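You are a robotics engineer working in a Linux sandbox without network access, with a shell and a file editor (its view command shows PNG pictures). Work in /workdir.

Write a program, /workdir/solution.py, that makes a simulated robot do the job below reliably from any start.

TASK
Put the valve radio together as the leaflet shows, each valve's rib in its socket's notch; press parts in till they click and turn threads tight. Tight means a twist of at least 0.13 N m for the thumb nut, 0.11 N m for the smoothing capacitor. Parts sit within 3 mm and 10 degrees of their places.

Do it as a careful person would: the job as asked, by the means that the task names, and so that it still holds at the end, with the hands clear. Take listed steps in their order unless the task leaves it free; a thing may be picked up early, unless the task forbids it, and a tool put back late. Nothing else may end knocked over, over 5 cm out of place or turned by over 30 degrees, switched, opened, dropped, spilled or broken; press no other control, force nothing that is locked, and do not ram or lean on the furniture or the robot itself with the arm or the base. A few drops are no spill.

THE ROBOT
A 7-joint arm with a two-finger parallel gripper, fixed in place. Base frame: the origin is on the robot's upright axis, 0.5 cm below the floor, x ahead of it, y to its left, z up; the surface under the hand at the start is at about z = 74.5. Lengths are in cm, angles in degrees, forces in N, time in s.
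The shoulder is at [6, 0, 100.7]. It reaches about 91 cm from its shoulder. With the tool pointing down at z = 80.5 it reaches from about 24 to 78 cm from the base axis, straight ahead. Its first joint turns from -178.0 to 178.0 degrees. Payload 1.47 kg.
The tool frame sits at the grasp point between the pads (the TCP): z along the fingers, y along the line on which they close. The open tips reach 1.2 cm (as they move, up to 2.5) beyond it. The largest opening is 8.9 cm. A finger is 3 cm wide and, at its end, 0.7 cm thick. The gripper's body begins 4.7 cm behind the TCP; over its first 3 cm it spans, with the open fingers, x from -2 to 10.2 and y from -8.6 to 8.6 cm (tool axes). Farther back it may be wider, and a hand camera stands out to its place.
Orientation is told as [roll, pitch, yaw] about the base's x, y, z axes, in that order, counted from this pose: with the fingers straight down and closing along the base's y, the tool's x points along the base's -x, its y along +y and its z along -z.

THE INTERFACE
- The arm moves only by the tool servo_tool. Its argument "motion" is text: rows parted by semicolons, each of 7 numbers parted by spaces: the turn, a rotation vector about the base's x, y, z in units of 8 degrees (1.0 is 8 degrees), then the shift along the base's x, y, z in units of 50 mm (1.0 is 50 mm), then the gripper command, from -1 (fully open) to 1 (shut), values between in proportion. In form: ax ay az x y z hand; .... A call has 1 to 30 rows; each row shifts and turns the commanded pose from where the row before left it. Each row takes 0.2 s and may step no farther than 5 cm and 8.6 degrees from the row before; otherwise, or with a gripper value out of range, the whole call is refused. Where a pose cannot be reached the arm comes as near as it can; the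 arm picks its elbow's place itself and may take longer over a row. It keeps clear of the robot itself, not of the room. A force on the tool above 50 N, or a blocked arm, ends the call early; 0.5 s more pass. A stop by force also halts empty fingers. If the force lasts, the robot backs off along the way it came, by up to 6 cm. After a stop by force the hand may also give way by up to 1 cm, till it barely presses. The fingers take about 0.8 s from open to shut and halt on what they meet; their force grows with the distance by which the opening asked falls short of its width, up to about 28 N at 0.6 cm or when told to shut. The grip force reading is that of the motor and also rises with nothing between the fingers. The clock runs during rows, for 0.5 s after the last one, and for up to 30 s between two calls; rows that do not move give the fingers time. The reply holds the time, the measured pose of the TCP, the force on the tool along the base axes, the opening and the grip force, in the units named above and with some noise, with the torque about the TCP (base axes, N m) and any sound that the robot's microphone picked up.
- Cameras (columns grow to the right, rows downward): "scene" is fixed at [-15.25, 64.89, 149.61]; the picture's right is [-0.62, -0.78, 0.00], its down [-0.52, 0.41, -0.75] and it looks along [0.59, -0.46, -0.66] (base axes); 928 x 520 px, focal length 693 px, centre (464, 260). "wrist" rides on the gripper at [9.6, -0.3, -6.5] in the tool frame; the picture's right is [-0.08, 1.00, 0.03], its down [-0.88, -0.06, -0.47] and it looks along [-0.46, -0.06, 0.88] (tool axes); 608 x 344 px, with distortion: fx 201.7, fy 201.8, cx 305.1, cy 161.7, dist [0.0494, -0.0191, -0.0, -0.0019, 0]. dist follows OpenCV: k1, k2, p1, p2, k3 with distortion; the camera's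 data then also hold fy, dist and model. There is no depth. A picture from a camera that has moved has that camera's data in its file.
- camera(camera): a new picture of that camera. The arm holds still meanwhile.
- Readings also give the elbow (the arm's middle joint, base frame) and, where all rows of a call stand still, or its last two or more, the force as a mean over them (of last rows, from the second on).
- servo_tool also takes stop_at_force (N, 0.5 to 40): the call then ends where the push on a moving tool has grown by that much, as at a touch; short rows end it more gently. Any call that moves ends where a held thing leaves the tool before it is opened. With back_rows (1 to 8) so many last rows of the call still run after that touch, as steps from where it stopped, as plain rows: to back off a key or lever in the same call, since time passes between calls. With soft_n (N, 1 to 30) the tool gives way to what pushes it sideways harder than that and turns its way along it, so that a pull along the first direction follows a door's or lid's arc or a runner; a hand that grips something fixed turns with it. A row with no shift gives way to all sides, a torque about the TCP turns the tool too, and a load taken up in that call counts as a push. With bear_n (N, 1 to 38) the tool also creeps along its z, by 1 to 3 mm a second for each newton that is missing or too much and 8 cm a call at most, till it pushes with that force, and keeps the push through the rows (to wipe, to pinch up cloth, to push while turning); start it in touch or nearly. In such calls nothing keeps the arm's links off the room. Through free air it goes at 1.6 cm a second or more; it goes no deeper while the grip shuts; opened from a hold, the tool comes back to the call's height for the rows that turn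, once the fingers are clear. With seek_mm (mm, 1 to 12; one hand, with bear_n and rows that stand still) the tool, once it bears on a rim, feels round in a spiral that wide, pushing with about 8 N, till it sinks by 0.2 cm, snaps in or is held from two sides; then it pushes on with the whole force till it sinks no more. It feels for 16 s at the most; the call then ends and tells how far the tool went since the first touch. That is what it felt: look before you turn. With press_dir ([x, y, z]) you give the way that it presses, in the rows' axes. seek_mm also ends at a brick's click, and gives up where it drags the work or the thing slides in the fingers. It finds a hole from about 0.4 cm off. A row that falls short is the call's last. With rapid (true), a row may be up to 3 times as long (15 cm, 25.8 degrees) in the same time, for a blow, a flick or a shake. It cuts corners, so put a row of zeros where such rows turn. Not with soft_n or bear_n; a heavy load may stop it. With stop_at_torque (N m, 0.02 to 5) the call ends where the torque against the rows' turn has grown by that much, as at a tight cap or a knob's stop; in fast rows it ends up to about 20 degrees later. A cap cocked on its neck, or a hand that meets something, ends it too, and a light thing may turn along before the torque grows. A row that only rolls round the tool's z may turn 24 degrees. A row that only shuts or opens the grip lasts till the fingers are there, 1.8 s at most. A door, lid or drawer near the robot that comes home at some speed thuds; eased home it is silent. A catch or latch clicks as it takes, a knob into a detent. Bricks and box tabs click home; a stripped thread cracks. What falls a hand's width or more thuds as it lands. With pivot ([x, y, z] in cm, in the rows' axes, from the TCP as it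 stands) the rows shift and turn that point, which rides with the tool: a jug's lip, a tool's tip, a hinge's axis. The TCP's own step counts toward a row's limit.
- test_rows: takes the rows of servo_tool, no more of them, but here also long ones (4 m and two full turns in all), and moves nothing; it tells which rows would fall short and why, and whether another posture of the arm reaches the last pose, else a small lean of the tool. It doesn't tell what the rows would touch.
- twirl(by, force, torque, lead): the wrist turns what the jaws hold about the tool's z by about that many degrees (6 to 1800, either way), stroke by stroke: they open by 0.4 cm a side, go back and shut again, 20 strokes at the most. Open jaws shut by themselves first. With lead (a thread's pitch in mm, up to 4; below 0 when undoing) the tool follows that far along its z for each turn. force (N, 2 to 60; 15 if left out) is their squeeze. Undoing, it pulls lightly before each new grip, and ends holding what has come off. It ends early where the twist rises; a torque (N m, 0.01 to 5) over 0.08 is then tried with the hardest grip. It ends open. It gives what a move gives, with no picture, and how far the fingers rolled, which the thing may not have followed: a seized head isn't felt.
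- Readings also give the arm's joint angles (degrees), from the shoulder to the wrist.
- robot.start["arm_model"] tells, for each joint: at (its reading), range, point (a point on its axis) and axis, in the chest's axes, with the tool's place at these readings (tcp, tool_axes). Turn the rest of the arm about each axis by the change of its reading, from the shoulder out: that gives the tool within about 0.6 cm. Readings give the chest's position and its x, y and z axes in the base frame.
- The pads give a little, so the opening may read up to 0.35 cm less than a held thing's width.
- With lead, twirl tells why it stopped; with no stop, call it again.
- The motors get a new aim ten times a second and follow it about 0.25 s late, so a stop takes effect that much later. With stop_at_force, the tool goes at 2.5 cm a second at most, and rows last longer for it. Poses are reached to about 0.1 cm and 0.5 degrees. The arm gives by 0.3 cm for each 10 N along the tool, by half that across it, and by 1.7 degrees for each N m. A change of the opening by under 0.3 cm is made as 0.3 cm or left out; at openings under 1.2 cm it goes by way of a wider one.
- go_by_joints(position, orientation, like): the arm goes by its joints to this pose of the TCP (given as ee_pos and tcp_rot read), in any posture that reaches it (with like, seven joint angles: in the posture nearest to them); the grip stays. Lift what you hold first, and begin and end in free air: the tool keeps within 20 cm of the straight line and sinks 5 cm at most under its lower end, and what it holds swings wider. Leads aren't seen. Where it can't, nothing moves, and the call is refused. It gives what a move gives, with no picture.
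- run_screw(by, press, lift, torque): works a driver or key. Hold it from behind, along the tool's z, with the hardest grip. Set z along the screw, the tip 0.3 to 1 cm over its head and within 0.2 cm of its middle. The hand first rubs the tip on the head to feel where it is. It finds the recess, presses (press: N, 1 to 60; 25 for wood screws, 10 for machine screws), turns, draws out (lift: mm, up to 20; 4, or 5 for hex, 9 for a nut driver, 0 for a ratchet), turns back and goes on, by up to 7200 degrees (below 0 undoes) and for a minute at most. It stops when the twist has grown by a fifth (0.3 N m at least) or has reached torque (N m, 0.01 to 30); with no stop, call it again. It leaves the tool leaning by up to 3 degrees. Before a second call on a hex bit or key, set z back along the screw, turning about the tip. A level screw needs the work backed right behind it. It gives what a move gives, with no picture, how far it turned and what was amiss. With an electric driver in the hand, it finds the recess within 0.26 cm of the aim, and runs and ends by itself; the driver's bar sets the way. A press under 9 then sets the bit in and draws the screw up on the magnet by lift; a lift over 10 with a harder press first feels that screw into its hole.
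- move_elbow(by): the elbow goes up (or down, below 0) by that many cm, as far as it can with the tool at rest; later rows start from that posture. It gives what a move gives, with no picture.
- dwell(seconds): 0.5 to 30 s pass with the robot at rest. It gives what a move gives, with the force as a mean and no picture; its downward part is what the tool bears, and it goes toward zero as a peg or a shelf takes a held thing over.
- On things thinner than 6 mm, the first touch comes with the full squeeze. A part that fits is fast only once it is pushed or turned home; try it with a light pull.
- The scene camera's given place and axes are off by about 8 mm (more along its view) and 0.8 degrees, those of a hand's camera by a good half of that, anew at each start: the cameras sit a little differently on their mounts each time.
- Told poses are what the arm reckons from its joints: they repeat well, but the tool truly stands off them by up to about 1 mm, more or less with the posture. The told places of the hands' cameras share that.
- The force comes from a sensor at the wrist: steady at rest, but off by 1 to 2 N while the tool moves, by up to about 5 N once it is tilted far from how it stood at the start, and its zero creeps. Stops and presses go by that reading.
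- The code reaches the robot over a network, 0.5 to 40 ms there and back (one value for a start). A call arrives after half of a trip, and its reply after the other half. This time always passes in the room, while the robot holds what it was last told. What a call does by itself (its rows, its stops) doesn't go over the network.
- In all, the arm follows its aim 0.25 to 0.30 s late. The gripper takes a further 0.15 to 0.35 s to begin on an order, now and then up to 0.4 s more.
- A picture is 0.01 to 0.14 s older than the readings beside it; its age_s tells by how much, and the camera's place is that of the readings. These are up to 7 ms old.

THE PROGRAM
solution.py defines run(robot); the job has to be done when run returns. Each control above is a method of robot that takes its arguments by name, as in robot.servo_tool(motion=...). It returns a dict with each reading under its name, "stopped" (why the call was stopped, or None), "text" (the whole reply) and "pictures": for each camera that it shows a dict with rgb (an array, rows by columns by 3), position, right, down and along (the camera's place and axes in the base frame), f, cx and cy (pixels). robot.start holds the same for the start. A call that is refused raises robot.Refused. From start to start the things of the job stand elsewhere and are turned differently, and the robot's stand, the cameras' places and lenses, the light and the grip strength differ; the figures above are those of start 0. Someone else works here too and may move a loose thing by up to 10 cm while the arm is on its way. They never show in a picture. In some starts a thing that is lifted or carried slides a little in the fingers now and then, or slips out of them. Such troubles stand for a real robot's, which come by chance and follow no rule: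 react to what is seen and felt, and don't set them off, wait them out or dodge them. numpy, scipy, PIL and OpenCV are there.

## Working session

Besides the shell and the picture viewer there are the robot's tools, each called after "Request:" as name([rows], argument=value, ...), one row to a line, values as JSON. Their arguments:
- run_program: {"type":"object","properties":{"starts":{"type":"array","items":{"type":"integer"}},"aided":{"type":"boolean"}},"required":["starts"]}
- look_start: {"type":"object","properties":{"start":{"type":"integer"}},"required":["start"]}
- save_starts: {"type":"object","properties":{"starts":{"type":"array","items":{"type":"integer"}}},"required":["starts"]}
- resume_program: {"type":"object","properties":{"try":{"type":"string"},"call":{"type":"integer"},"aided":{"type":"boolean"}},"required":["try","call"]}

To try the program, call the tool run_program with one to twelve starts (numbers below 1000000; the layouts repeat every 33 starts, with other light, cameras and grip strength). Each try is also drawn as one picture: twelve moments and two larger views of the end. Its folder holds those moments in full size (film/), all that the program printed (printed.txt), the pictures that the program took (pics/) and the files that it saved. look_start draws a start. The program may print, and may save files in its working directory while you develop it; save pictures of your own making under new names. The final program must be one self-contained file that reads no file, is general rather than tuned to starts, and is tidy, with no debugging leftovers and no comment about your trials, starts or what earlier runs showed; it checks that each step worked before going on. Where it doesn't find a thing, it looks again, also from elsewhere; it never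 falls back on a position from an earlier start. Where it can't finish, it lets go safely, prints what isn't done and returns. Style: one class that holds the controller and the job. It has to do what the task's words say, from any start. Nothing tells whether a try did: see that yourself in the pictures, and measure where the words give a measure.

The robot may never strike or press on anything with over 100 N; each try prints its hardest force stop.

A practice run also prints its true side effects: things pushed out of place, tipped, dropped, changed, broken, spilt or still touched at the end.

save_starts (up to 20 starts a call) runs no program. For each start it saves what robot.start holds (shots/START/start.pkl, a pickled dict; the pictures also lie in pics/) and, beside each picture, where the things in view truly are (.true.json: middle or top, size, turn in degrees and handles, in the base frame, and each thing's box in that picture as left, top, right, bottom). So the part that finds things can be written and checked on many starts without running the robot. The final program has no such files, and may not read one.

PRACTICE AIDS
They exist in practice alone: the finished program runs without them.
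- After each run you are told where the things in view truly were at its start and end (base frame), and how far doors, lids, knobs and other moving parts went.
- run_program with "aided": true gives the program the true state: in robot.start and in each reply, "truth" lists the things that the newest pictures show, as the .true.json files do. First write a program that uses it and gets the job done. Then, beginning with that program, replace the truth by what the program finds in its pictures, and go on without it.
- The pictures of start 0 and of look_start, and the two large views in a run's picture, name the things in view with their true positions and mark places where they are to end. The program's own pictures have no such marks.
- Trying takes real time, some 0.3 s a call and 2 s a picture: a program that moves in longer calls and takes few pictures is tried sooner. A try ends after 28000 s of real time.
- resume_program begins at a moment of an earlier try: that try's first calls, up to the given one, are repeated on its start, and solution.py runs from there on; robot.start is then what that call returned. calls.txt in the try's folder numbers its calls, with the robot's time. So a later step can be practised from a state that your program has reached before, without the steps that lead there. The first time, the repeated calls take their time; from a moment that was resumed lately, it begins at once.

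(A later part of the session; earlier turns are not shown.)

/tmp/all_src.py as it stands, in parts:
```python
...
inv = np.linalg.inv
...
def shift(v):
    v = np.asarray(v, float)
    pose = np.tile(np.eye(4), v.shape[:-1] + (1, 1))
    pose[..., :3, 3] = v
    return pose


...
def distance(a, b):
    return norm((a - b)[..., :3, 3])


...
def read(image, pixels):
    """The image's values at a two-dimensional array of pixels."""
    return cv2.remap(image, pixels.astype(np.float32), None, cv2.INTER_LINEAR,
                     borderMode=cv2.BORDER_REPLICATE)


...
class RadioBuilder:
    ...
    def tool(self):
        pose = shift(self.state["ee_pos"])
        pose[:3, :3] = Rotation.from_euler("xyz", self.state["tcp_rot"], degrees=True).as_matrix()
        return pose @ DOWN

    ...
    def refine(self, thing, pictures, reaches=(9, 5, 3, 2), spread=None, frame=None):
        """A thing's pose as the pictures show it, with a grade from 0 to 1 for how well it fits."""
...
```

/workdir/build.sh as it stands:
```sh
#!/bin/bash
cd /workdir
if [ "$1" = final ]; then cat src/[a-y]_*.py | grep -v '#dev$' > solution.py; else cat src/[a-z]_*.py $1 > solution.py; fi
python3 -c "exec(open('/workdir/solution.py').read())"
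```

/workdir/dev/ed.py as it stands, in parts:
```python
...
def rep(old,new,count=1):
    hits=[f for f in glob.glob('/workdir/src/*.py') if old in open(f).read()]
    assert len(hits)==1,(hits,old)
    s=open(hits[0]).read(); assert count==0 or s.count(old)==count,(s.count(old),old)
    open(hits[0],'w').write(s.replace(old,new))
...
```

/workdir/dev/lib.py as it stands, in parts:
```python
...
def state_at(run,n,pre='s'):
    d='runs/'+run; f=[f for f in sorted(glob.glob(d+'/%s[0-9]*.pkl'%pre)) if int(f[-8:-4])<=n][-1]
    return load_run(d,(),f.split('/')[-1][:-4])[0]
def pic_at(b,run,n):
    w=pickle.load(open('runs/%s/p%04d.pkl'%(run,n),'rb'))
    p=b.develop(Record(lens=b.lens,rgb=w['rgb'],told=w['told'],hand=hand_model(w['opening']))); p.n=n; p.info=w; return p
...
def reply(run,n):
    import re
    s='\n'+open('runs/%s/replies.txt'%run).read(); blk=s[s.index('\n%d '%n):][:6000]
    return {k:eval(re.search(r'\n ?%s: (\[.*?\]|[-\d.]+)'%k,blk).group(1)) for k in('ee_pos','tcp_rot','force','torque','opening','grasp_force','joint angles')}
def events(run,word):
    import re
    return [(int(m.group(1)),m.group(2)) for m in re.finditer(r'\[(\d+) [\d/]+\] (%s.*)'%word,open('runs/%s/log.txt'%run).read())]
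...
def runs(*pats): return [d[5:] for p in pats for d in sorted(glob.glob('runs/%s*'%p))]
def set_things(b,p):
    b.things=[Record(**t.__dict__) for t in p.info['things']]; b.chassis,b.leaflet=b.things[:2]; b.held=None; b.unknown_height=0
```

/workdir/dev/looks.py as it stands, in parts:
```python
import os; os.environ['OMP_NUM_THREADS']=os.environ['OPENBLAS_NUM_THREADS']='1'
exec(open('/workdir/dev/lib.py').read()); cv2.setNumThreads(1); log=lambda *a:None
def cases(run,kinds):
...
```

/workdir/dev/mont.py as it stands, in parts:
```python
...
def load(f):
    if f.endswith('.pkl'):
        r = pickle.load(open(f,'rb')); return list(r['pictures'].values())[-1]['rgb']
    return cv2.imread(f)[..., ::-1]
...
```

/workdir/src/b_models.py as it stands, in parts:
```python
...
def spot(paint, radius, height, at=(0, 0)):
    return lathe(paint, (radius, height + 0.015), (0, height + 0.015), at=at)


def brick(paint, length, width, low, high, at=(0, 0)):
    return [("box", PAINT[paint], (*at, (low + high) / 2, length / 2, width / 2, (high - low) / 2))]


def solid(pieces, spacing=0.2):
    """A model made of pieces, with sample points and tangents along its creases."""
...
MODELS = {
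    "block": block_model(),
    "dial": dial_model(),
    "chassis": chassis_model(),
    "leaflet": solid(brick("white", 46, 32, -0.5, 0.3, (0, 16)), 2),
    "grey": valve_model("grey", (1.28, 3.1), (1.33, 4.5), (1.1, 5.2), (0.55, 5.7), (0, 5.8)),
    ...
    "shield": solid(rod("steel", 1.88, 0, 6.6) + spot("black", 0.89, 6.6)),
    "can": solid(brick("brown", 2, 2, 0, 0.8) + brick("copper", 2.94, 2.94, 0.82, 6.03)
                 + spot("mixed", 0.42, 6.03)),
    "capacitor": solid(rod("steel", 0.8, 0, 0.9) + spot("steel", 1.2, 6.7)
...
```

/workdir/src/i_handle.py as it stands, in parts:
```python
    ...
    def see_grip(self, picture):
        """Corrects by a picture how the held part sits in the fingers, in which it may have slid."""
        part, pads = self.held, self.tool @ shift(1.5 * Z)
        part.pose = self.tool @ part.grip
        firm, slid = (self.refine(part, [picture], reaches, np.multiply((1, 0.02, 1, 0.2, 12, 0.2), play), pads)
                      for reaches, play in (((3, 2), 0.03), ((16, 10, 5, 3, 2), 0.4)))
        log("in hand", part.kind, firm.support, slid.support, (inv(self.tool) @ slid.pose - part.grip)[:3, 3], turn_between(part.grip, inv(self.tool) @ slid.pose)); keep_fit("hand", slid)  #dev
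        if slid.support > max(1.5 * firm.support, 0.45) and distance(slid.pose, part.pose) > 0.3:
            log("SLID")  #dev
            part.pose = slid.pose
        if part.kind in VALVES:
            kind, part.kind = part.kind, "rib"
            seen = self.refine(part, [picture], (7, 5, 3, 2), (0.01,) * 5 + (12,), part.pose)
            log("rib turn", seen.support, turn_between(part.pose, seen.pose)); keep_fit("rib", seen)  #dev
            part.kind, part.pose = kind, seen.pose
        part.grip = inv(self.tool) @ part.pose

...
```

```bash
cd /workdir && cat src/g_survey.py src/h_parts.py; cat dev/lib.py dev/sum.py dev/lg.sh dev/ed.py; ls runs | tail -20
```

```text
    # ---- finding the things

    def spot_at(self, radius, bearing):
        """The point of the table at that distance and bearing from the shoulder."""
        return np.r_[self.shoulder[:2], self.table] + radius * turn(Z, bearing)[:3, 0]

    def calibrate(self, pictures, reaches):
        """Fits the chassis's place and size, the table's height and the camera's mount at once."""
        pose, scale = self.chassis.pose, self.scale

        def bracket(x):
            return shift(x[5:8]) @ turn(x[8:11])

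        def place(x, picture):
            moved = shift(x[:3]) @ pose @ turn(Z, x[3])
            return inv(picture.told @ bracket(x)) @ moved @ grow(scale + x[4])

        fit = fit_edges(pictures, MODELS["chassis"], place,
                        [self.around(picture, self.chassis) for picture in pictures],
                        [1, 1, 1, 3, 0.03, 0.2, 0.2, 0.2, 0.3, 0.3, 0.3], self.palette, reaches)
        self.chassis.pose = shift(fit.x[:3]) @ pose @ turn(Z, fit.x[3])
        self.table, self.scale, self.eye_fix = self.chassis.pose[2, 3], scale + fit.x[4], bracket(fit.x)
        for picture in pictures:
            self.develop(picture)
        log("calibrate", fit.support, fit.x, fit.doubt * 10)  #dev
        return fit.support

    def balance(self, pictures):
        """Takes the colour cast from the grey deck, then the colour of the table round it."""
        grid = level_grid((0, 0), 40, 0.5, 0)
        edge = (np.abs(grid[..., :2]) - (18, 10)).max(-1)
        grid[edge < 0, 2] = DECK
        plan, weight = plan_view(pictures, [np.float32(picture.rgb) for picture in pictures],
                                 apply(self.chassis.pose, grid * self.scale))
        self.gain = COLOURS[PAINT["deck"]] / np.median(plan[(edge < -1) & (weight > 0.01)], 0)
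        beside = (edge > 3) & (np.abs(grid[..., 1] - 5) < 15) & (weight > 0.001)
        table = commonest(cv2.blur(plan, (3, 3))[beside]) * self.gain
        self.palette = palette_of(np.vstack([table, COLOURS[1:]]))
        self.chart = likeness_chart(table)
        for picture in pictures:
            self.develop(picture)

    def find_chassis(self):
        pictures = []
        for radius, bearings in ((40, (60, 15, -30)), (52, (-55, -10, 35, 80))):
            pictures += [self.look_at(self.spot_at(radius, bearing), 44) for bearing in bearings]
            score, pose = spot_chassis(pictures, self.shoulder, self.table, self.palette)
            log("chassis", score, pose[:3, 3], heading(pose[:3, 0]))  #dev
            if score > 0.5:
                break
        else:
            raise RuntimeError("the chassis was not found")
        self.chassis = Record(kind="chassis", pose=pose)
        self.things = [self.chassis]
        self.balance(pictures)
        self.calibrate(pictures, (5, 3, 2))
        keep("high", pictures)  #dev
        pose, along = self.chassis.pose, heading(self.chassis.pose[:3, 0])
        fronts = [self.look_at(apply(pose, (side * 4, 14, 8)), 42, along - 90 + side * 25, 40)
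                  for side in (1, 0, -1)]
        score, sheet = spot_leaflet(fronts, pose)
        self.things.append(Record(kind="leaflet", pose=sheet))
        self.unknown_height = 9.0
        close = [self.look_at(apply(pose, (x, 1, DECK)), 19, along + bearing, slant, along + spin)
                 for x, bearing, slant, spin in ((-7, 225, 40, 225), (-3, 180, 20, 180), (0, 90, 25, 90),
                                                 (3, 0, 20, 0), (5, -45, 40, -45))]
        self.things.pop()
        self.balance(pictures + close)
        if self.calibrate(pictures + fronts + close, (8, 5, 3, 2)) < 0.3:
            raise RuntimeError("the chassis does not look as it should")
        self.leaflet = Record(kind="leaflet", pose=spot_leaflet(fronts, self.chassis.pose)[1])
        self.things.append(self.leaflet)
        log("leaflet", score, inv(self.chassis.pose) @ self.things[1].pose[:, 3])  #dev
        keep("fronts", fronts); keep("close", close)  #dev
        self.overview = [self.develop(picture) for picture in pictures]
        self.map_table(self.overview)

    def middle(self, thing):
        return apply(thing.pose, MODELS[thing.kind].middle * self.scale)

    def refine(self, thing, pictures, reaches=(9, 5, 3, 2), spread=None, frame=None):
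        """A thing's pose as the pictures show it, with a grade from 0 to 1 for how well it fits."""
        model, size, middle = MODELS[thing.kind], grow(self.scale), self.middle(thing)
        if len(pictures) > 1:
            pictures = [p for p in pictures if sample(p, p.cover, middle[None, None])[1].all()]
        pictures = sorted(pictures, key=lambda p: norm(p.pose[:3, 3] - middle))[:4]
        if not pictures:
            return Record(kind=thing.kind, pose=thing.pose, grade=0.0, support=0.0, views=0)
        others = [self.around(picture, thing) for picture in pictures]
        tilt = 0.01 if lean(thing.pose[:3, 2]) < 1 else 6
        spread = (1, 1, 0.2, tilt, tilt, 12) if spread is None else spread
        frame = shift(middle) if frame is None else frame

        def moved(x):
            return frame @ shift(x[:3]) @ turn(x[3:]) @ inv(frame) @ thing.pose

        paints, colours = colours_seen(pictures, model, thing.pose @ size, others)
        local = self.palette.colours.copy()
        for paint in np.unique(paints):
            local[paint] = 0.3 * local[paint] + 0.7 * np.median(colours[paints == paint], 0)
        fit = fit_edges(pictures, model, lambda x, picture: inv(picture.pose) @ moved(x) @ size,
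                        others, spread, palette_of(local), reaches)
        paints, colours = colours_seen(pictures, model, moved(fit.x) @ size, others)
        grade = fit.support * agreement(paints, colours, self.chart)
        return Record(kind=thing.kind, pose=moved(fit.x), grade=grade, support=fit.support, views=len(pictures), fit=fit)  #dev
        return Record(kind=thing.kind, pose=moved(fit.x), grade=grade, support=fit.support,
                      views=len(pictures))

    def map_table(self, pictures):
        """Notes where the table is bare, and how far each point lies inside its edge."""
        self.plan = level_grid(self.chassis.pose[:2, 3], 75, 0.5, self.table)
        image = plan_view(pictures, [picture.image for picture in pictures], self.plan, 16)[0]
        miss = (tones(cv2.blur(image, (3, 3))) - tones(self.palette.colours[0])) / (0.4, 0.09, 0.11)
        labels = ndimage.label(ndimage.binary_opening(norm(miss) < 1, iterations=3))[0]
        bare = labels == np.bincount(labels[labels > 0]).argmax()
        top = cv2.fillConvexPoly(0 * np.uint8(bare), cv2.convexHull(cv2.findNonZero(np.uint8(bare))), 1)
        self.inland = (ndimage.distance_transform_edt(top) - ndimage.distance_transform_edt(1 - top)) / 2

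    def from_edge(self, points):
        at = (points - self.plan[0, 0]) / 0.5
        return ndimage.map_coordinates(self.inland, [at[..., 1], at[..., 0]], order=1, mode="nearest")

    def grounds(self, grid):
        """What a part may rest on: paint, height, and the points of the grid that are open."""
        behind = apply(inv(self.leaflet.pose), grid)
        hidden = (behind[..., 2] < 1) & (np.abs(behind[..., 0]) < 25.5)
        grounds = [(PAINT["table"], 0.0, (self.from_edge(grid) > 0.4) & ~hidden)]
        for block in self.loose("block"):
            local = np.abs(apply(inv(block.pose), grid)) / self.scale
            grounds.append((PAINT["wood"], BLOCK_TOP, np.all(local < MODELS["block"].high, -1)))
        for _, height, inside in grounds:
            points = grid.reshape(-1, 1, 3) + (height + 1.6) * Z
            inside &= self.room(points, 0.0, slack=99).reshape(inside.shape) > 0.4
        return [ground for ground in grounds if ground[2].any()]

    def candidates(self, kinds, pictures, middle, half, spare=2, fallen=False):
        """Graded guesses, the best first, at parts of these kinds round a point of the table."""
        grid = level_grid(middle, half, 0.3 if half > 9 else 0.2, self.table)
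        codes = [colour_codes(picture.image) for picture in pictures]

        @functools.cache
        def layer(ground, paint, height):
            maps = [likeness(self.chart, paint, code, ground) for code in codes]
            return plan_view(pictures, maps, grid + height * Z, 2 if "dial" in kinds else 6)[0]

        found = []
        for kind, (ground, floor, allowed) in itertools.product(set(kinds), self.grounds(grid)):
            stances = [(0, 0)] * (kind != "fuse") + LYING.get(kind, [])
            for tilt, roll in stances + FALLEN.get(kind, []) * fallen:
                lift = {"dial": 1.27, "fuse": 0.4 * (floor > 0)}.get(kind, 0)
                lift -= 0.85 * (floor == BLOCK_TOP and tilt == 0 and kind in BLOCK_HOLES)
                rest = grow(self.scale) @ shift((floor + lift) * Z) @ resting(kind, tilt, roll)
                for score, pose in propose(kind, rest, functools.partial(layer, ground), grid,
                                           allowed, self.palette.contrast[ground],
                                           kinds.count(kind) + spare * (floor == 0)):
                    pose = pose @ grow(1 / self.scale)
                    guess = self.refine(Record(kind=kind, pose=pose), pictures)
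                    guess.rank = guess.grade * score * (1 if (tilt, roll) in stances else 0.5)
                    guess.score = score  #dev
                    found.append(guess)
        return sorted(found, key=lambda guess: -guess.rank)

    def missing(self):
        kinds = list(KIT)
        for thing in self.things:
            if thing.kind in kinds:
                kinds.remove(thing.kind)
        return kinds

    def is_new(self, guess):
        """Whether a guess is of a missing kind and clear of the things that are known."""
        model = MODELS[guess.kind]
        spine = np.linspace(0.2, 0.8, 3)[:, None] * (model.high - model.low) * Z + model.low * Z
        spine = apply(guess.pose, spine * self.scale)[None]
        below = [thing for thing in self.things if thing.kind in ("block", "chassis")]
        return guess.kind in self.missing() and self.room(spine, 0.0, below, 99)[0] > 0

    def take_stock(self, pictures, middle, half):
        """Adds the missing things that the pictures show; a doubtful one gets a close look."""
        for least, kinds in ((0.5, LARGE), (0.1, LARGE), (0.52, KIT), (0.2, KIT), (0.1, KIT)):
            kinds = [kind for kind in self.missing() if kind in kinds]
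            for guess in self.candidates(kinds, pictures, middle, half, 2, least < 0.2 or self.setbacks > 0) if kinds else []:
                if guess.grade > least and self.is_new(guess):
                    if guess.grade < 0.5 or guess.views < 2 or guess.kind == "clear":
                        guess = self.close_look(guess)
                    if guess and self.is_new(guess):
                        self.things.append(guess)
                        log("stock", guess.kind, guess.grade, self.middle(guess), lean(guess.pose[:3, 2]))  #dev

    def close_views(self, thing):
        """Pictures from near by, towards a lying part's two ends or from both sides."""
        middle, axis = self.middle(thing), thing.pose[:3, 2]
        bearing = heading(axis) if lean(axis) > 45 else heading(middle - self.shoulder) + 90
        away = 13 + 0.6 * norm(MODELS[thing.kind].high - MODELS[thing.kind].middle)
        return [self.look_at(middle, away, bearing, slant) for slant in (32, -32)]

    def close_look(self, guess, again=True):
        """The thing that is near a guess, if close pictures show one of its kind."""
        self.things.append(guess)
        pictures = self.close_views(guess)
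        self.forget(guess)
        large = guess.kind in LARGE
        best = self.refine(guess, pictures)
        for found in self.candidates([guess.kind], pictures, self.middle(guess), 16 if large else 7,
                                     0 if large else 1, self.setbacks > 0)[:1]:
            best = found if found.grade > best.grade - 0.1 else best
        keep_look(self, guess, pictures, best)  #dev
        if best.grade < LEAST_GRADE.get(guess.kind, 0.33):
            return None
        aslant = abs(best.pose[:3, 2] @ guess.pose[:3, 2]) < 0.8
        if again and (aslant or norm(self.middle(best) - self.middle(guess)) > 2):
            return self.close_look(best, False)
        best.pictures = pictures
        return best

    def survey(self, offset=0.0):
        """Looks over the table round the chassis, row by row, for whatever is missing."""
        spots = [(x * way + offset, y + offset / 2, 0) for y, way in ((-10, 1), (7, -1), (24, 1))
                 for x in (-46, -24, -2, 20, 42)]
        spots = apply(self.chassis.pose, spots)
        pictures = [self.look_at(spot, 26) for spot in spots[self.from_edge(spots) > -30]]
        self.map_table(pictures + self.overview)
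        if not offset: keep("low", pictures); keep_state(self)  #dev
        self.take_stock(pictures, self.chassis.pose[:3, 3], 64)

import glob, pickle, json, os, sys, time
sys.path.insert(0,'/workdir/dev'); os.chdir('/workdir')
from mont import mont
_src=''.join(open(f).read() for f in sorted(glob.glob('/workdir/src/[a-z]_*.py')))
open('/tmp/all_src.py','w').write(_src)
exec(compile(_src,'/tmp/all_src.py','exec'))
np.set_printoptions(precision=2,suppress=True,linewidth=170)
def gam(im,g=0.7): return (255*(np.clip(im,0,255)/255.)**g).astype(np.uint8)
def draw_fit(p,e,sc=3,box=None,pose=None):
    px=e.pixels if pose is None else project(p.lens,apply(pose,e.points))
    if box is None:
        c=(px.min(0)+px.max(0))/2; h=max((px.max(0)-px.min(0)).max()/2+8,15); box=(c[0]-h,c[1]-h,2*h,2*h); sc=sc*100/(2*h)
    M=np.array([[sc,0,-box[0]*sc],[0,sc,-box[1]*sc]],float)
    im=cv2.warpAffine(gam(p.image),M,(int(round(box[2]*sc)),int(round(box[3]*sc))),flags=cv2.INTER_CUBIC)
    for a,b,w,n in zip(px,e.found,e.weight,e.across):
        good=w>0.3 and abs((a-b)@n)<1
        cv2.circle(im,tuple(np.round((M@[*a,1])*4).astype(int)),4,(0,255,0) if good else (255,0,255),-1,cv2.LINE_AA,2)
    return im
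def load_run(d, names=("high","fronts","close","low"), state="state"):
    b=RadioBuilder.__new__(RadioBuilder); b.__dict__.update(pickle.load(open(d+'/%s.pkl'%state,'rb')))
    b.palette=palette_of(np.vstack([b.palette.colours[0],COLOURS[1:]]))
    P={}; b.leaflet=b.things[1]; b.chart=likeness_chart(b.palette.colours[0])
    for n in names:
        P[n]=pickle.load(open(d+'/'+n+'.pkl','rb'))
        for p in P[n]: p.lens=b.lens; b.develop(p)
    b.chart=likeness_chart(b.palette.colours[0]); return b,P
def survey_dirs():
    out={}
    for d in sorted(glob.glob('runs/*_start*')):
        if os.path.exists(d+'/low.pkl') and os.path.exists(d+'/state.pkl'): out[int(d.split('start')[1])]=d
    return dict(sorted(out.items()))

NAMES={'round shield':'shield','dial plate':'dial','grey radio valve':'grey','red radio valve':'red','gold radio valve':'gold','clear radio valve':'clear','square coil can':'can','cream knob':'knob','thumb nut':'nut','smoothing capacitor':'capacitor','voltage link':'plug','cartridge fuse':'fuse','parts block':'block','radio chassis':'chassis'}
def truth_of(s):
    out=[]
    for f in glob.glob('shots/%d/pics/*.true.json'%(s%33)):
        for t in json.load(open(f))['things']:
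            t['kind']=NAMES.get(t['name'],t['name'])
            if not any(t['centre']==o['centre'] for o in out): out.append(t)
    return out

def load23():
    d='runs/007_start23'; C=pickle.load(open(d+'/calib.pkl','rb')); P={}
    class Rb: start=pickle.load(open('shots/23/start.pkl','rb'))
    b=RadioBuilder(Rb); b.gain=np.float32([1,1.03,1.12])*0.85; b.scale=.94; b.table=73.6; b.unknown_height=0
    b.palette=palette_of(np.vstack([(165,160,160),COLOURS[1:]]))
    b.chassis=Record(kind='chassis',pose=shift([41,30.6,73.6])@turn(Z,-59.4)); b.things=[b.chassis]
    for k in C:
        w=pickle.load(open(f'{d}/{k}.pkl','rb'))['pictures']['wrist']
        P[k]=b.develop(Record(lens=b.lens,rgb=w['rgb'],told=b.camera_pose(w),hand=hand_model(8.9)))
    ch=[p for k,p in P.items() if k[:2]=='ch']; b.calibrate(ch,(8,5,3,2))
    for p in P.values(): b.develop(p)
    b.leaflet=Record(kind='leaflet',pose=b.chassis.pose@shift(60*Y)@turn(X,60)); b.plan=level_grid((41,30),75,.5,b.table); b.inland=b.plan[...,0]*0+9
    b.chart=likeness_chart(b.palette.colours[0]); return b,P

def state_at(run,n,pre='s'):
    d='runs/'+run; f=[f for f in sorted(glob.glob(d+'/%s[0-9]*.pkl'%pre)) if int(f[-8:-4])<=n][-1]
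    return load_run(d,(),f.split('/')[-1][:-4])[0]
def pic_at(b,run,n):
    w=pickle.load(open('runs/%s/p%04d.pkl'%(run,n),'rb'))
    p=b.develop(Record(lens=b.lens,rgb=w['rgb'],told=w['told'],hand=hand_model(w['opening']))); p.n=n; p.info=w; return p
def pics_in(b,run,a,z): return [pic_at(b,run,int(f[-8:-4])) for f in sorted(glob.glob('runs/%s/p[0-9]*.pkl'%run)) if a<=int(f[-8:-4])<=z]
def crop(p,pt,half,size=240,g=0.7):
    pt=np.asarray(pt,float); q=apply(inv(p.pose),pt); c=project(p.lens,q); h=half*200/q[2]; sc=size/2/h
    M=np.array([[-sc,0,size/2+c[0]*sc],[0,-sc,size/2+c[1]*sc]]); return cv2.warpAffine(gam(p.image,g),M,(size,size),flags=cv2.INTER_CUBIC)
def reply(run,n):
    import re
    s='\n'+open('runs/%s/replies.txt'%run).read(); blk=s[s.index('\n%d '%n):][:6000]
    return {k:eval(re.search(r'\n ?%s: (\[.*?\]|[-\d.]+)'%k,blk).group(1)) for k in('ee_pos','tcp_rot','force','torque','opening','grasp_force','joint angles')}
def events(run,word):
    import re
    return [(int(m.group(1)),m.group(2)) for m in re.finditer(r'\[(\d+) [\d/]+\] (%s.*)'%word,open('runs/%s/log.txt'%run).read())]
_TR={}
def truth_at(run,n):
    if run not in _TR: _TR[run]=[l.split(' ',1) for l in open('runs/%s/truth.txt'%run)]
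    T=eval([r for k,r in _TR[run] if int(k)<=n][-1])
    if isinstance(T,dict): T=[t for v in T.values() for t in (v['things'] if isinstance(v,dict) else v)]
    for t in T: t['kind']=NAMES.get(t['name'],t['name']); t['centre']=np.array(t['centre'])
    return T
def runs(*pats): return [d[5:] for p in pats for d in sorted(glob.glob('runs/%s*'%p))]
def set_things(b,p):
    b.things=[Record(**t.__dict__) for t in p.info['things']]; b.chassis,b.leaflet=b.things[:2]; b.held=None; b.unknown_height=0
import sys,re,glob
for pat in sys.argv[1:]:
  for d in sorted(glob.glob('/workdir/runs/%s*'%pat)):
    out=[];done=[]
    for l in open(d+'/log.txt'):
        m=re.match(r'\[(\d+) [\d/]+\] (.*)',l)
        if not m: continue
        n,t=m.groups()
        if t.startswith('TROUBLE'):
            msg,tb=t[8:].rsplit(' [(',1); fs=re.findall(r"'(\w+)'",tb)
            msg=re.sub(r'a move was stopped: (stopped in row \d+: )?|; the commanded.*','',msg)
            out.append('%s %s <%s>'%(n,msg[:70],'/'.join([f for f in fs if f not in('mount','glide','make_ready')][-3:])))
        elif t.startswith(('SLID','NO RIB','CRASH','forget','REFUSED','POSTURE')): out.append(n+' '+t[:7 if t[0] in 'RPC' else 24].strip())
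        elif t.startswith('missing') and t!='missing []': out.append(t)
        elif t.startswith('DONE'):
            _,k,ok,left=t.split()[:4]; done.append(k[:3]+('' if ok=='True' or k in('shield','dial') else '!')+'%d'%round(float(left)*100))
    print('==',d.split('/')[-1],' '.join(done)); 
    if out: print('   '+' | '.join(out))
#!/bin/bash
# lg.sh rundir from to [width]
awk -v a=$2 -v b=$3 '{n=substr($1,2)+0; if(n>=a && n<=b) print}' /workdir/runs/$1/log.txt | sed -E "s/^\[([0-9]+) [0-9\/]*\]/\1/; s/ +/ /g; s/\[ /[/g; s/ \]/]/g; s/'//g; s/ \{\}//g; s/> servo //" | cut -c1-${4:-170}
import glob
def rep(old,new,count=1):
    hits=[f for f in glob.glob('/workdir/src/*.py') if old in open(f).read()]
    assert len(hits)==1,(hits,old)
    s=open(hits[0]).read(); assert count==0 or s.count(old)==count,(s.count(old),old)
    open(hits[0],'w').write(s.replace(old,new))
def fn(name,new):
    """replace a def (function or method) by new text"""
    import re
    hits=[]
    for f in glob.glob('/workdir/src/[a-y]*.py'):
        s=open(f).read(); m=re.search(r'^( *)def %s\('%name,s,re.M)
        if m: hits.append((f,s,m))
    assert len(hits)==1,(name,len(hits))
    f,s,m=hits[0]; ind=len(m.group(1))
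    e=re.search(r'\n+(?= {0,%d}\S)|\s*\Z'%ind,s[m.end():])
    end=m.end()+e.start()
    if new.strip(): s=s[:m.start()]+new.strip('\n')+s[end:]
    else: s=s[:m.start()]+s[m.end()+e.end():]
    open(f,'w').write(s)
010_start4
011_start0
012_start13
012_start14
012_start15
012_start16
012_start17
012_start18
012_start20
012_start21
013_start14
014_start0
015_start21
015_start22
015_start23
015_start24
015_start25
015_start26
015_start27
015_start28
```

```bash
cd /workdir && cat > dev/inhand.py <<'E'
exec(open('/workdir/dev/lib.py').read())
def can_model(bev,slug):
    w=2.94
    return solid(brick("brown", 2, 2, 0, 0.8) + brick("copper", w, w-2*bev, 0.82, 6.03)+ (brick("copper", w-2*bev, w, 0.82, 6.03) if bev else []) + spot(slug, 0.36, 6.03))
data=[]
for r in runs('015'):
    for n,t in events(r,'in hand can'):
        b=state_at(r,n); p=pic_at(b,r,n); set_things(b,p)
        rp=reply(r,n-1); b.state=rp
        part=Record(kind='can',grip=p.info['held'][1],width=3); 
        # the held one is the loose can that is gone from its place: ignore
        data.append((r,n,b,p,part))
for bev,slug in ((0,'mixed'),(0.15,'mixed'),(0.25,'mixed'),(0.15,'grey'),(0.25,'grey')):
    MODELS['can']=can_model(bev,slug); print(bev,slug); out=[]
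    for r,n,b,p,part in data:
        part.pose=b.tool@part.grip; b.held=part; pads=b.tool@shift(1.5*Z)
        firm,slid=(b.refine(part,[p],reaches,np.multiply((1,0.02,1,0.2,12,0.2),play),pads) for reaches,play in (((3,2),0.03),((16,10,5,3,2),0.4)))
        d=(inv(b.tool)@slid.pose-part.grip)[:3,3]
        out.append('%s/%d %.2f %.2f x%.2f z%.2f'%(r[-2:],n,firm.support,slid.support,d[0],d[2]))
    print(' | '.join(out))
E
python3 dev/inhand.py
```

```text
0 mixed

0.15 mixed

0.25 mixed

0.15 grey

0.25 grey
```

```bash
cd /workdir && grep -h "hand" runs/015_start22/log.txt | head -20; grep -n "SLID" runs/015_start2*/log.txt | head
```

```text
[132 209/221] in hand 0.26 0.31 [ 0.07 -0.   -0.27] [ 0.01 -1.79  0.  ]
[189 292/292] in hand 0.24 0.28 [ 0.1  -0.   -0.17] [ 0.01 -1.08  0.  ]
[247 381/358] in hand 0.4 0.4 [ 0.12 -0.    0.02] [ 0.  -0.3  0. ]
[303 469/421] in hand 0.11 0.23 [ 0.06 -0.    0.12] [ 0.  -1.8  0. ]
[364 574/487] in hand 0.64 0.62 [-0.11  0.    0.06] [-0.01 -1.51 -0.  ]
[393 635/536] in hand 0.44 0.42 [ 0.23 -0.   -0.12] [ 0.01  1.45 -0.  ]
[425 677/570] in hand 0.65 0.67 [0.07 0.   0.03] [ 0.    1.38 -0.  ]
[457 726/611] in hand 0.56 0.53 [ 0.1  -0.    0.03] [-0.    1.36  0.  ]
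[509 810/682] in hand 0.55 0.82 [-0.27  0.    0.01] [-0.01 -1.6   0.  ]
[595 938/808] in hand 0.31 0.32 [-0.16  0.   -0.53] [-0.   -0.34  0.  ]
[699 1093/946] in hand 0.09 0.09 [-0.06  0.    0.17] [-0.    0.32 -0.  ]
[731 1238/1081] in hand 0.29 0.31 [-0.02 -0.   -0.01] [ 0.   -0.04 -0.  ]
[820 1378/1193] in hand 0.5 0.51 [ 0.05 -0.   -0.14] [ 0.   -0.51 -0.  ]
[1185 2027/1942] in hand 0.4 0.42 [ 0.01  0.   -0.21] [-0.   -5.49 -0.  ]
[1219 2210/2203] in hand 0.22 0.26 [ 0.08 -0.   -0.21] [ 0.   -5.38  0.  ]
[1251 2400/2457] in hand 0.72 0.73 [-0.11 -0.   -0.01] [-0.  -1.9 -0. ]
[1284 2445/2514] in hand 0.6 0.65 [-0.16  0.    0.07] [-0.   -2.72  0.  ]
runs/015_start22/log.txt:181:[509 810/682] SLID
runs/015_start23/log.txt:76:[239 368/379] SLID
runs/015_start23/log.txt:242:[815 1233/1085] SLID
runs/015_start24/log.txt:160:[489 766/667] SLID
runs/015_start24/log.txt:260:[919 1376/1188] SLID
runs/015_start25/log.txt:130:[396 657/574] SLID
runs/015_start26/log.txt:179:[535 836/729] SLID
runs/015_start26/log.txt:208:[595 925/830] SLID
runs/015_start27/log.txt:72:[245 389/386] SLID
runs/015_start27/log.txt:85:[261 419/415] SLID
```

```bash
cd /workdir && python3 - <<'E'
s=open('dev/inhand.py').read()
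s=s.replace("events(r,'in hand can'):\n","events(r,'in hand'):\n        if (pickle.load(open('runs/%s/p%04d.pkl'%(r,n),'rb'))['held'] or [0])[0]!='can': continue\n")
open('dev/inhand.py','w').write(s)
E
python3 dev/inhand.py
```

```text
0 mixed
22/509 0.64 0.92 x-0.27 z0.01 | 22/595 0.65 0.76 x-0.16 z-0.53 | 23/761 0.87 0.90 x-0.05 z-0.06 | 23/815 0.52 0.60 x0.21 z0.37 | 23/822 0.21 0.00 x-0.84 z0.89 | 23/829 0.84 0.69 x-0.10 z0.00 | 23/836 0.25 0.00 x-0.75 z0.90 | 23/863 0.76 0.90 x-0.28 z-0.02 | 24/919 0.76 0.92 x-0.32 z0.00 | 25/628 0.79 0.89 x-0.24 z0.02 | 25/681 0.64 0.91 x-0.24 z-0.01 | 26/535 0.62 0.88 x-0.30 z0.00 | 26/595 0.49 0.78 x-0.32 z0.15 | 27/638 0.74 0.82 x-0.22 z0.07 | 28/702 0.51 0.71 x-0.18 z-0.07 | 28/764 0.80 0.92 x-0.24 z-0.01
0.15 mixed
22/509 0.69 0.90 x-0.23 z-0.13 | 22/595 0.62 0.78 x0.11 z-0.60 | 23/761 0.81 0.84 x0.15 z-0.13 | 23/815 0.55 0.57 x0.33 z0.20 | 23/822 0.39 0.00 x-0.66 z0.82 | 23/829 0.78 0.85 x0.06 z0.04 | 23/836 0.45 0.00 x-0.62 z0.79 | 23/863 0.78 0.84 x-0.05 z-0.08 | 24/919 0.84 0.89 x-0.13 z-0.08 | 25/628 0.82 0.88 x-0.13 z-0.06 | 25/681 0.76 0.88 x-0.16 z-0.08 | 26/535 0.64 0.84 x-0.17 z-0.08 | 26/595 0.64 0.76 x-0.21 z0.05 | 27/638 0.79 0.79 x-0.06 z0.03 | 28/702 0.59 0.71 x-0.09 z-0.12 | 28/764 0.84 0.89 x-0.06 z-0.11
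0.25 mixed
22/509 0.65 0.85 x-0.20 z-0.22 | 22/595 0.60 0.76 x0.18 z-0.66 | 23/761 0.68 0.82 x0.33 z-0.16 | 23/815 0.46 0.54 x0.42 z0.12 | 23/822 0.50 0.00 x-0.57 z0.65 | 23/829 0.75 0.74 x0.14 z-0.11 | 23/836 0.49 0.00 x-0.44 z0.66 | 23/863 0.82 0.84 x0.09 z-0.12 | 24/919 0.77 0.82 x-0.12 z-0.14 | 25/628 0.74 0.83 x0.02 z-0.11 | 25/681 0.74 0.80 x-0.01 z-0.25 | 26/535 0.60 0.77 x-0.02 z-0.12 | 26/595 0.68 0.70 x-0.14 z0.00 | 27/638 0.72 0.73 x0.02 z0.01 | 28/702 0.59 0.65 x-0.07 z-0.13 | 28/764 0.83 0.85 x0.11 z-0.12
0.15 grey
22/509 0.70 0.77 x-0.07 z-0.05 | 22/595 0.64 0.90 x-0.01 z-0.18 | 23/761 0.78 0.82 x0.10 z-0.12 | 23/815 0.44 0.48 x0.30 z0.17 | 23/822 0.27 0.00 x-0.03 z0.46 | 23/829 0.78 0.53 x-0.00 z-0.47 | 23/836 0.34 0.00 x-0.55 z0.83 | 23/863 0.73 0.79 x-0.07 z-0.14 | 24/919 0.78 0.83 x0.08 z0.00 | 25/628 0.73 0.79 x-0.01 z-0.01 | 25/681 0.73 0.77 x-0.03 z-0.04 | 26/535 0.67 0.79 x-0.16 z-0.10 | 26/595 0.61 0.71 x-0.12 z0.08 | 27/638 0.75 0.79 x-0.06 z-0.05 | 28/702 0.62 0.72 x0.00 z-0.27 | 28/764 0.84 0.84 x0.05 z-0.31
0.25 grey
22/509 0.66 0.77 x0.12 z-0.07 | 22/595 0.62 0.84 x0.00 z-0.21 | 23/761 0.68 0.73 x0.31 z-0.18 | 23/815 0.37 0.45 x0.40 z0.11 | 23/822 0.32 0.22 x-0.03 z-0.05 | 23/829 0.72 0.54 x0.17 z-0.14 | 23/836 0.38 0.00 x-0.44 z0.65 | 23/863 0.74 0.70 x0.16 z-0.18 | 24/919 0.72 0.79 x0.15 z-0.04 | 25/628 0.67 0.73 x0.16 z-0.09 | 25/681 0.71 0.79 x0.05 z-0.36 | 26/535 0.60 0.71 x-0.06 z-0.15 | 26/595 0.63 0.65 x-0.06 z-0.01 | 27/638 0.69 0.72 x-0.06 z-0.04 | 28/702 0.62 0.69 x-0.02 z-0.15 | 28/764 0.84 0.83 x0.13 z-0.34
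```

```bash
cd /workdir && python3 - <<'E'
exec(open('dev/ed.py').read())
rep('''    "can": solid(brick("brown", 2, 2, 0, 0.8) + brick("copper", 2.94, 2.94, 0.82, 6.03)
                 + spot("mixed", 0.42, 6.03)),''','''    "can": solid(brick("brown", 2, 2, 0, 0.8) + brick("copper", 2.94, 2.7, 0.82, 6.03)
                 + brick("copper", 2.7, 2.94, 0.82, 6.03) + spot("anode", 0.36, 6.03)),''')
rep('''        if slid.support > max(1.5 * firm.support, 0.45) and distance(slid.pose, part.pose) > 0.3:
''','''        clear = slid.support > max(1.5 * firm.support, 0.45) and part.kind != "fuse"
        if clear and distance(slid.pose, part.pose) > 0.3:
''')
E
./build.sh; cat dev/looks.py; nproc; (time python3 dev/looks.py 015 can) 2>&1 | tail -30
```

```text
import os; os.environ['OMP_NUM_THREADS']=os.environ['OPENBLAS_NUM_THREADS']='1'
exec(open('/workdir/dev/lib.py').read()); cv2.setNumThreads(1); log=lambda *a:None
def cases(run,kinds):
    b=state_at(run,200)
    for n,lk in events(run,'look '):
        kind=lk.split()[1]
        if kind not in kinds: continue
        P=pics_in(b,run,n-14,n)[-2:]
        if len(P)<2: continue
        A=sum(np.eye(3)-np.outer(p.pose[:3,2],p.pose[:3,2]) for p in P); aim=np.linalg.solve(A,sum((np.eye(3)-np.outer(p.pose[:3,2],p.pose[:3,2]))@p.pose[:3,3] for p in P))
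        T=[x for x in truth_at(run,n) if x['kind']==kind and norm((x['centre']-aim)[:2])<4]
        if not T: continue
        T=T[0]; set_things(b,P[0]); b.things=[t for t in b.things if not(t.kind==kind and norm((b.middle(t)-T['centre'])[:2])<3)]
        yield b,n,kind,P,T
def one(run):
    R=[]
    for b,n,kind,P,T in cases(run,sys.argv[2].split(',')):
        C=b.candidates([kind],P,T['centre']+(1,1,0),7,1,True)
        if not C: R.append((kind,T['tilt']>45,run[-2:],n,0,np.ones(3)*9,0)); continue
        c=C[0]; e=b.middle(c)-T['centre']; ax=unit(c.pose[:3,2]*(1,1,0)) if T['tilt']>45 else X
        R.append((kind,T['tilt']>45,run[-2:],n,c.grade,np.array([e@ax,e@np.cross(Z,ax),e[2]]),lean(c.pose[:3,2])-T['tilt']))
    return R
if __name__=='__main__':
    from multiprocessing import Pool
    with Pool(2) as p: R=sum(p.map(one,runs(*sys.argv[1].split(',')),1),[])
    for key in sorted({r[:2] for r in R}):
        Q=[r for r in R if r[:2]==key]; G=[r for r in Q if norm(r[5])<0.6 and abs(r[6])<15]
        print(key,len(Q),'grade',np.percentile([r[4] for r in G],[0,50]),'err',np.mean([r[5] for r in G],0),np.std([r[5] for r in G],0),'tilt %.1f'%np.mean([r[6] for r in G]),[(r[2],r[3],round(float(r[4]),2)) for r in Q if not any(r is g for g in G) or r[4]<0.4])
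2
('can', False) 16 grade [0.68 0.77] err [-0.   -0.01 -0.11] [0.05 0.06 0.06] tilt 0.0 []
('can', True) 24 grade [0.51 0.7 ] err [ 0.02 -0.02 -0.07] [0.06 0.07 0.07] tilt 2.5 []

real	0m17.058s
user	0m32.316s
sys	0m0.307s
```

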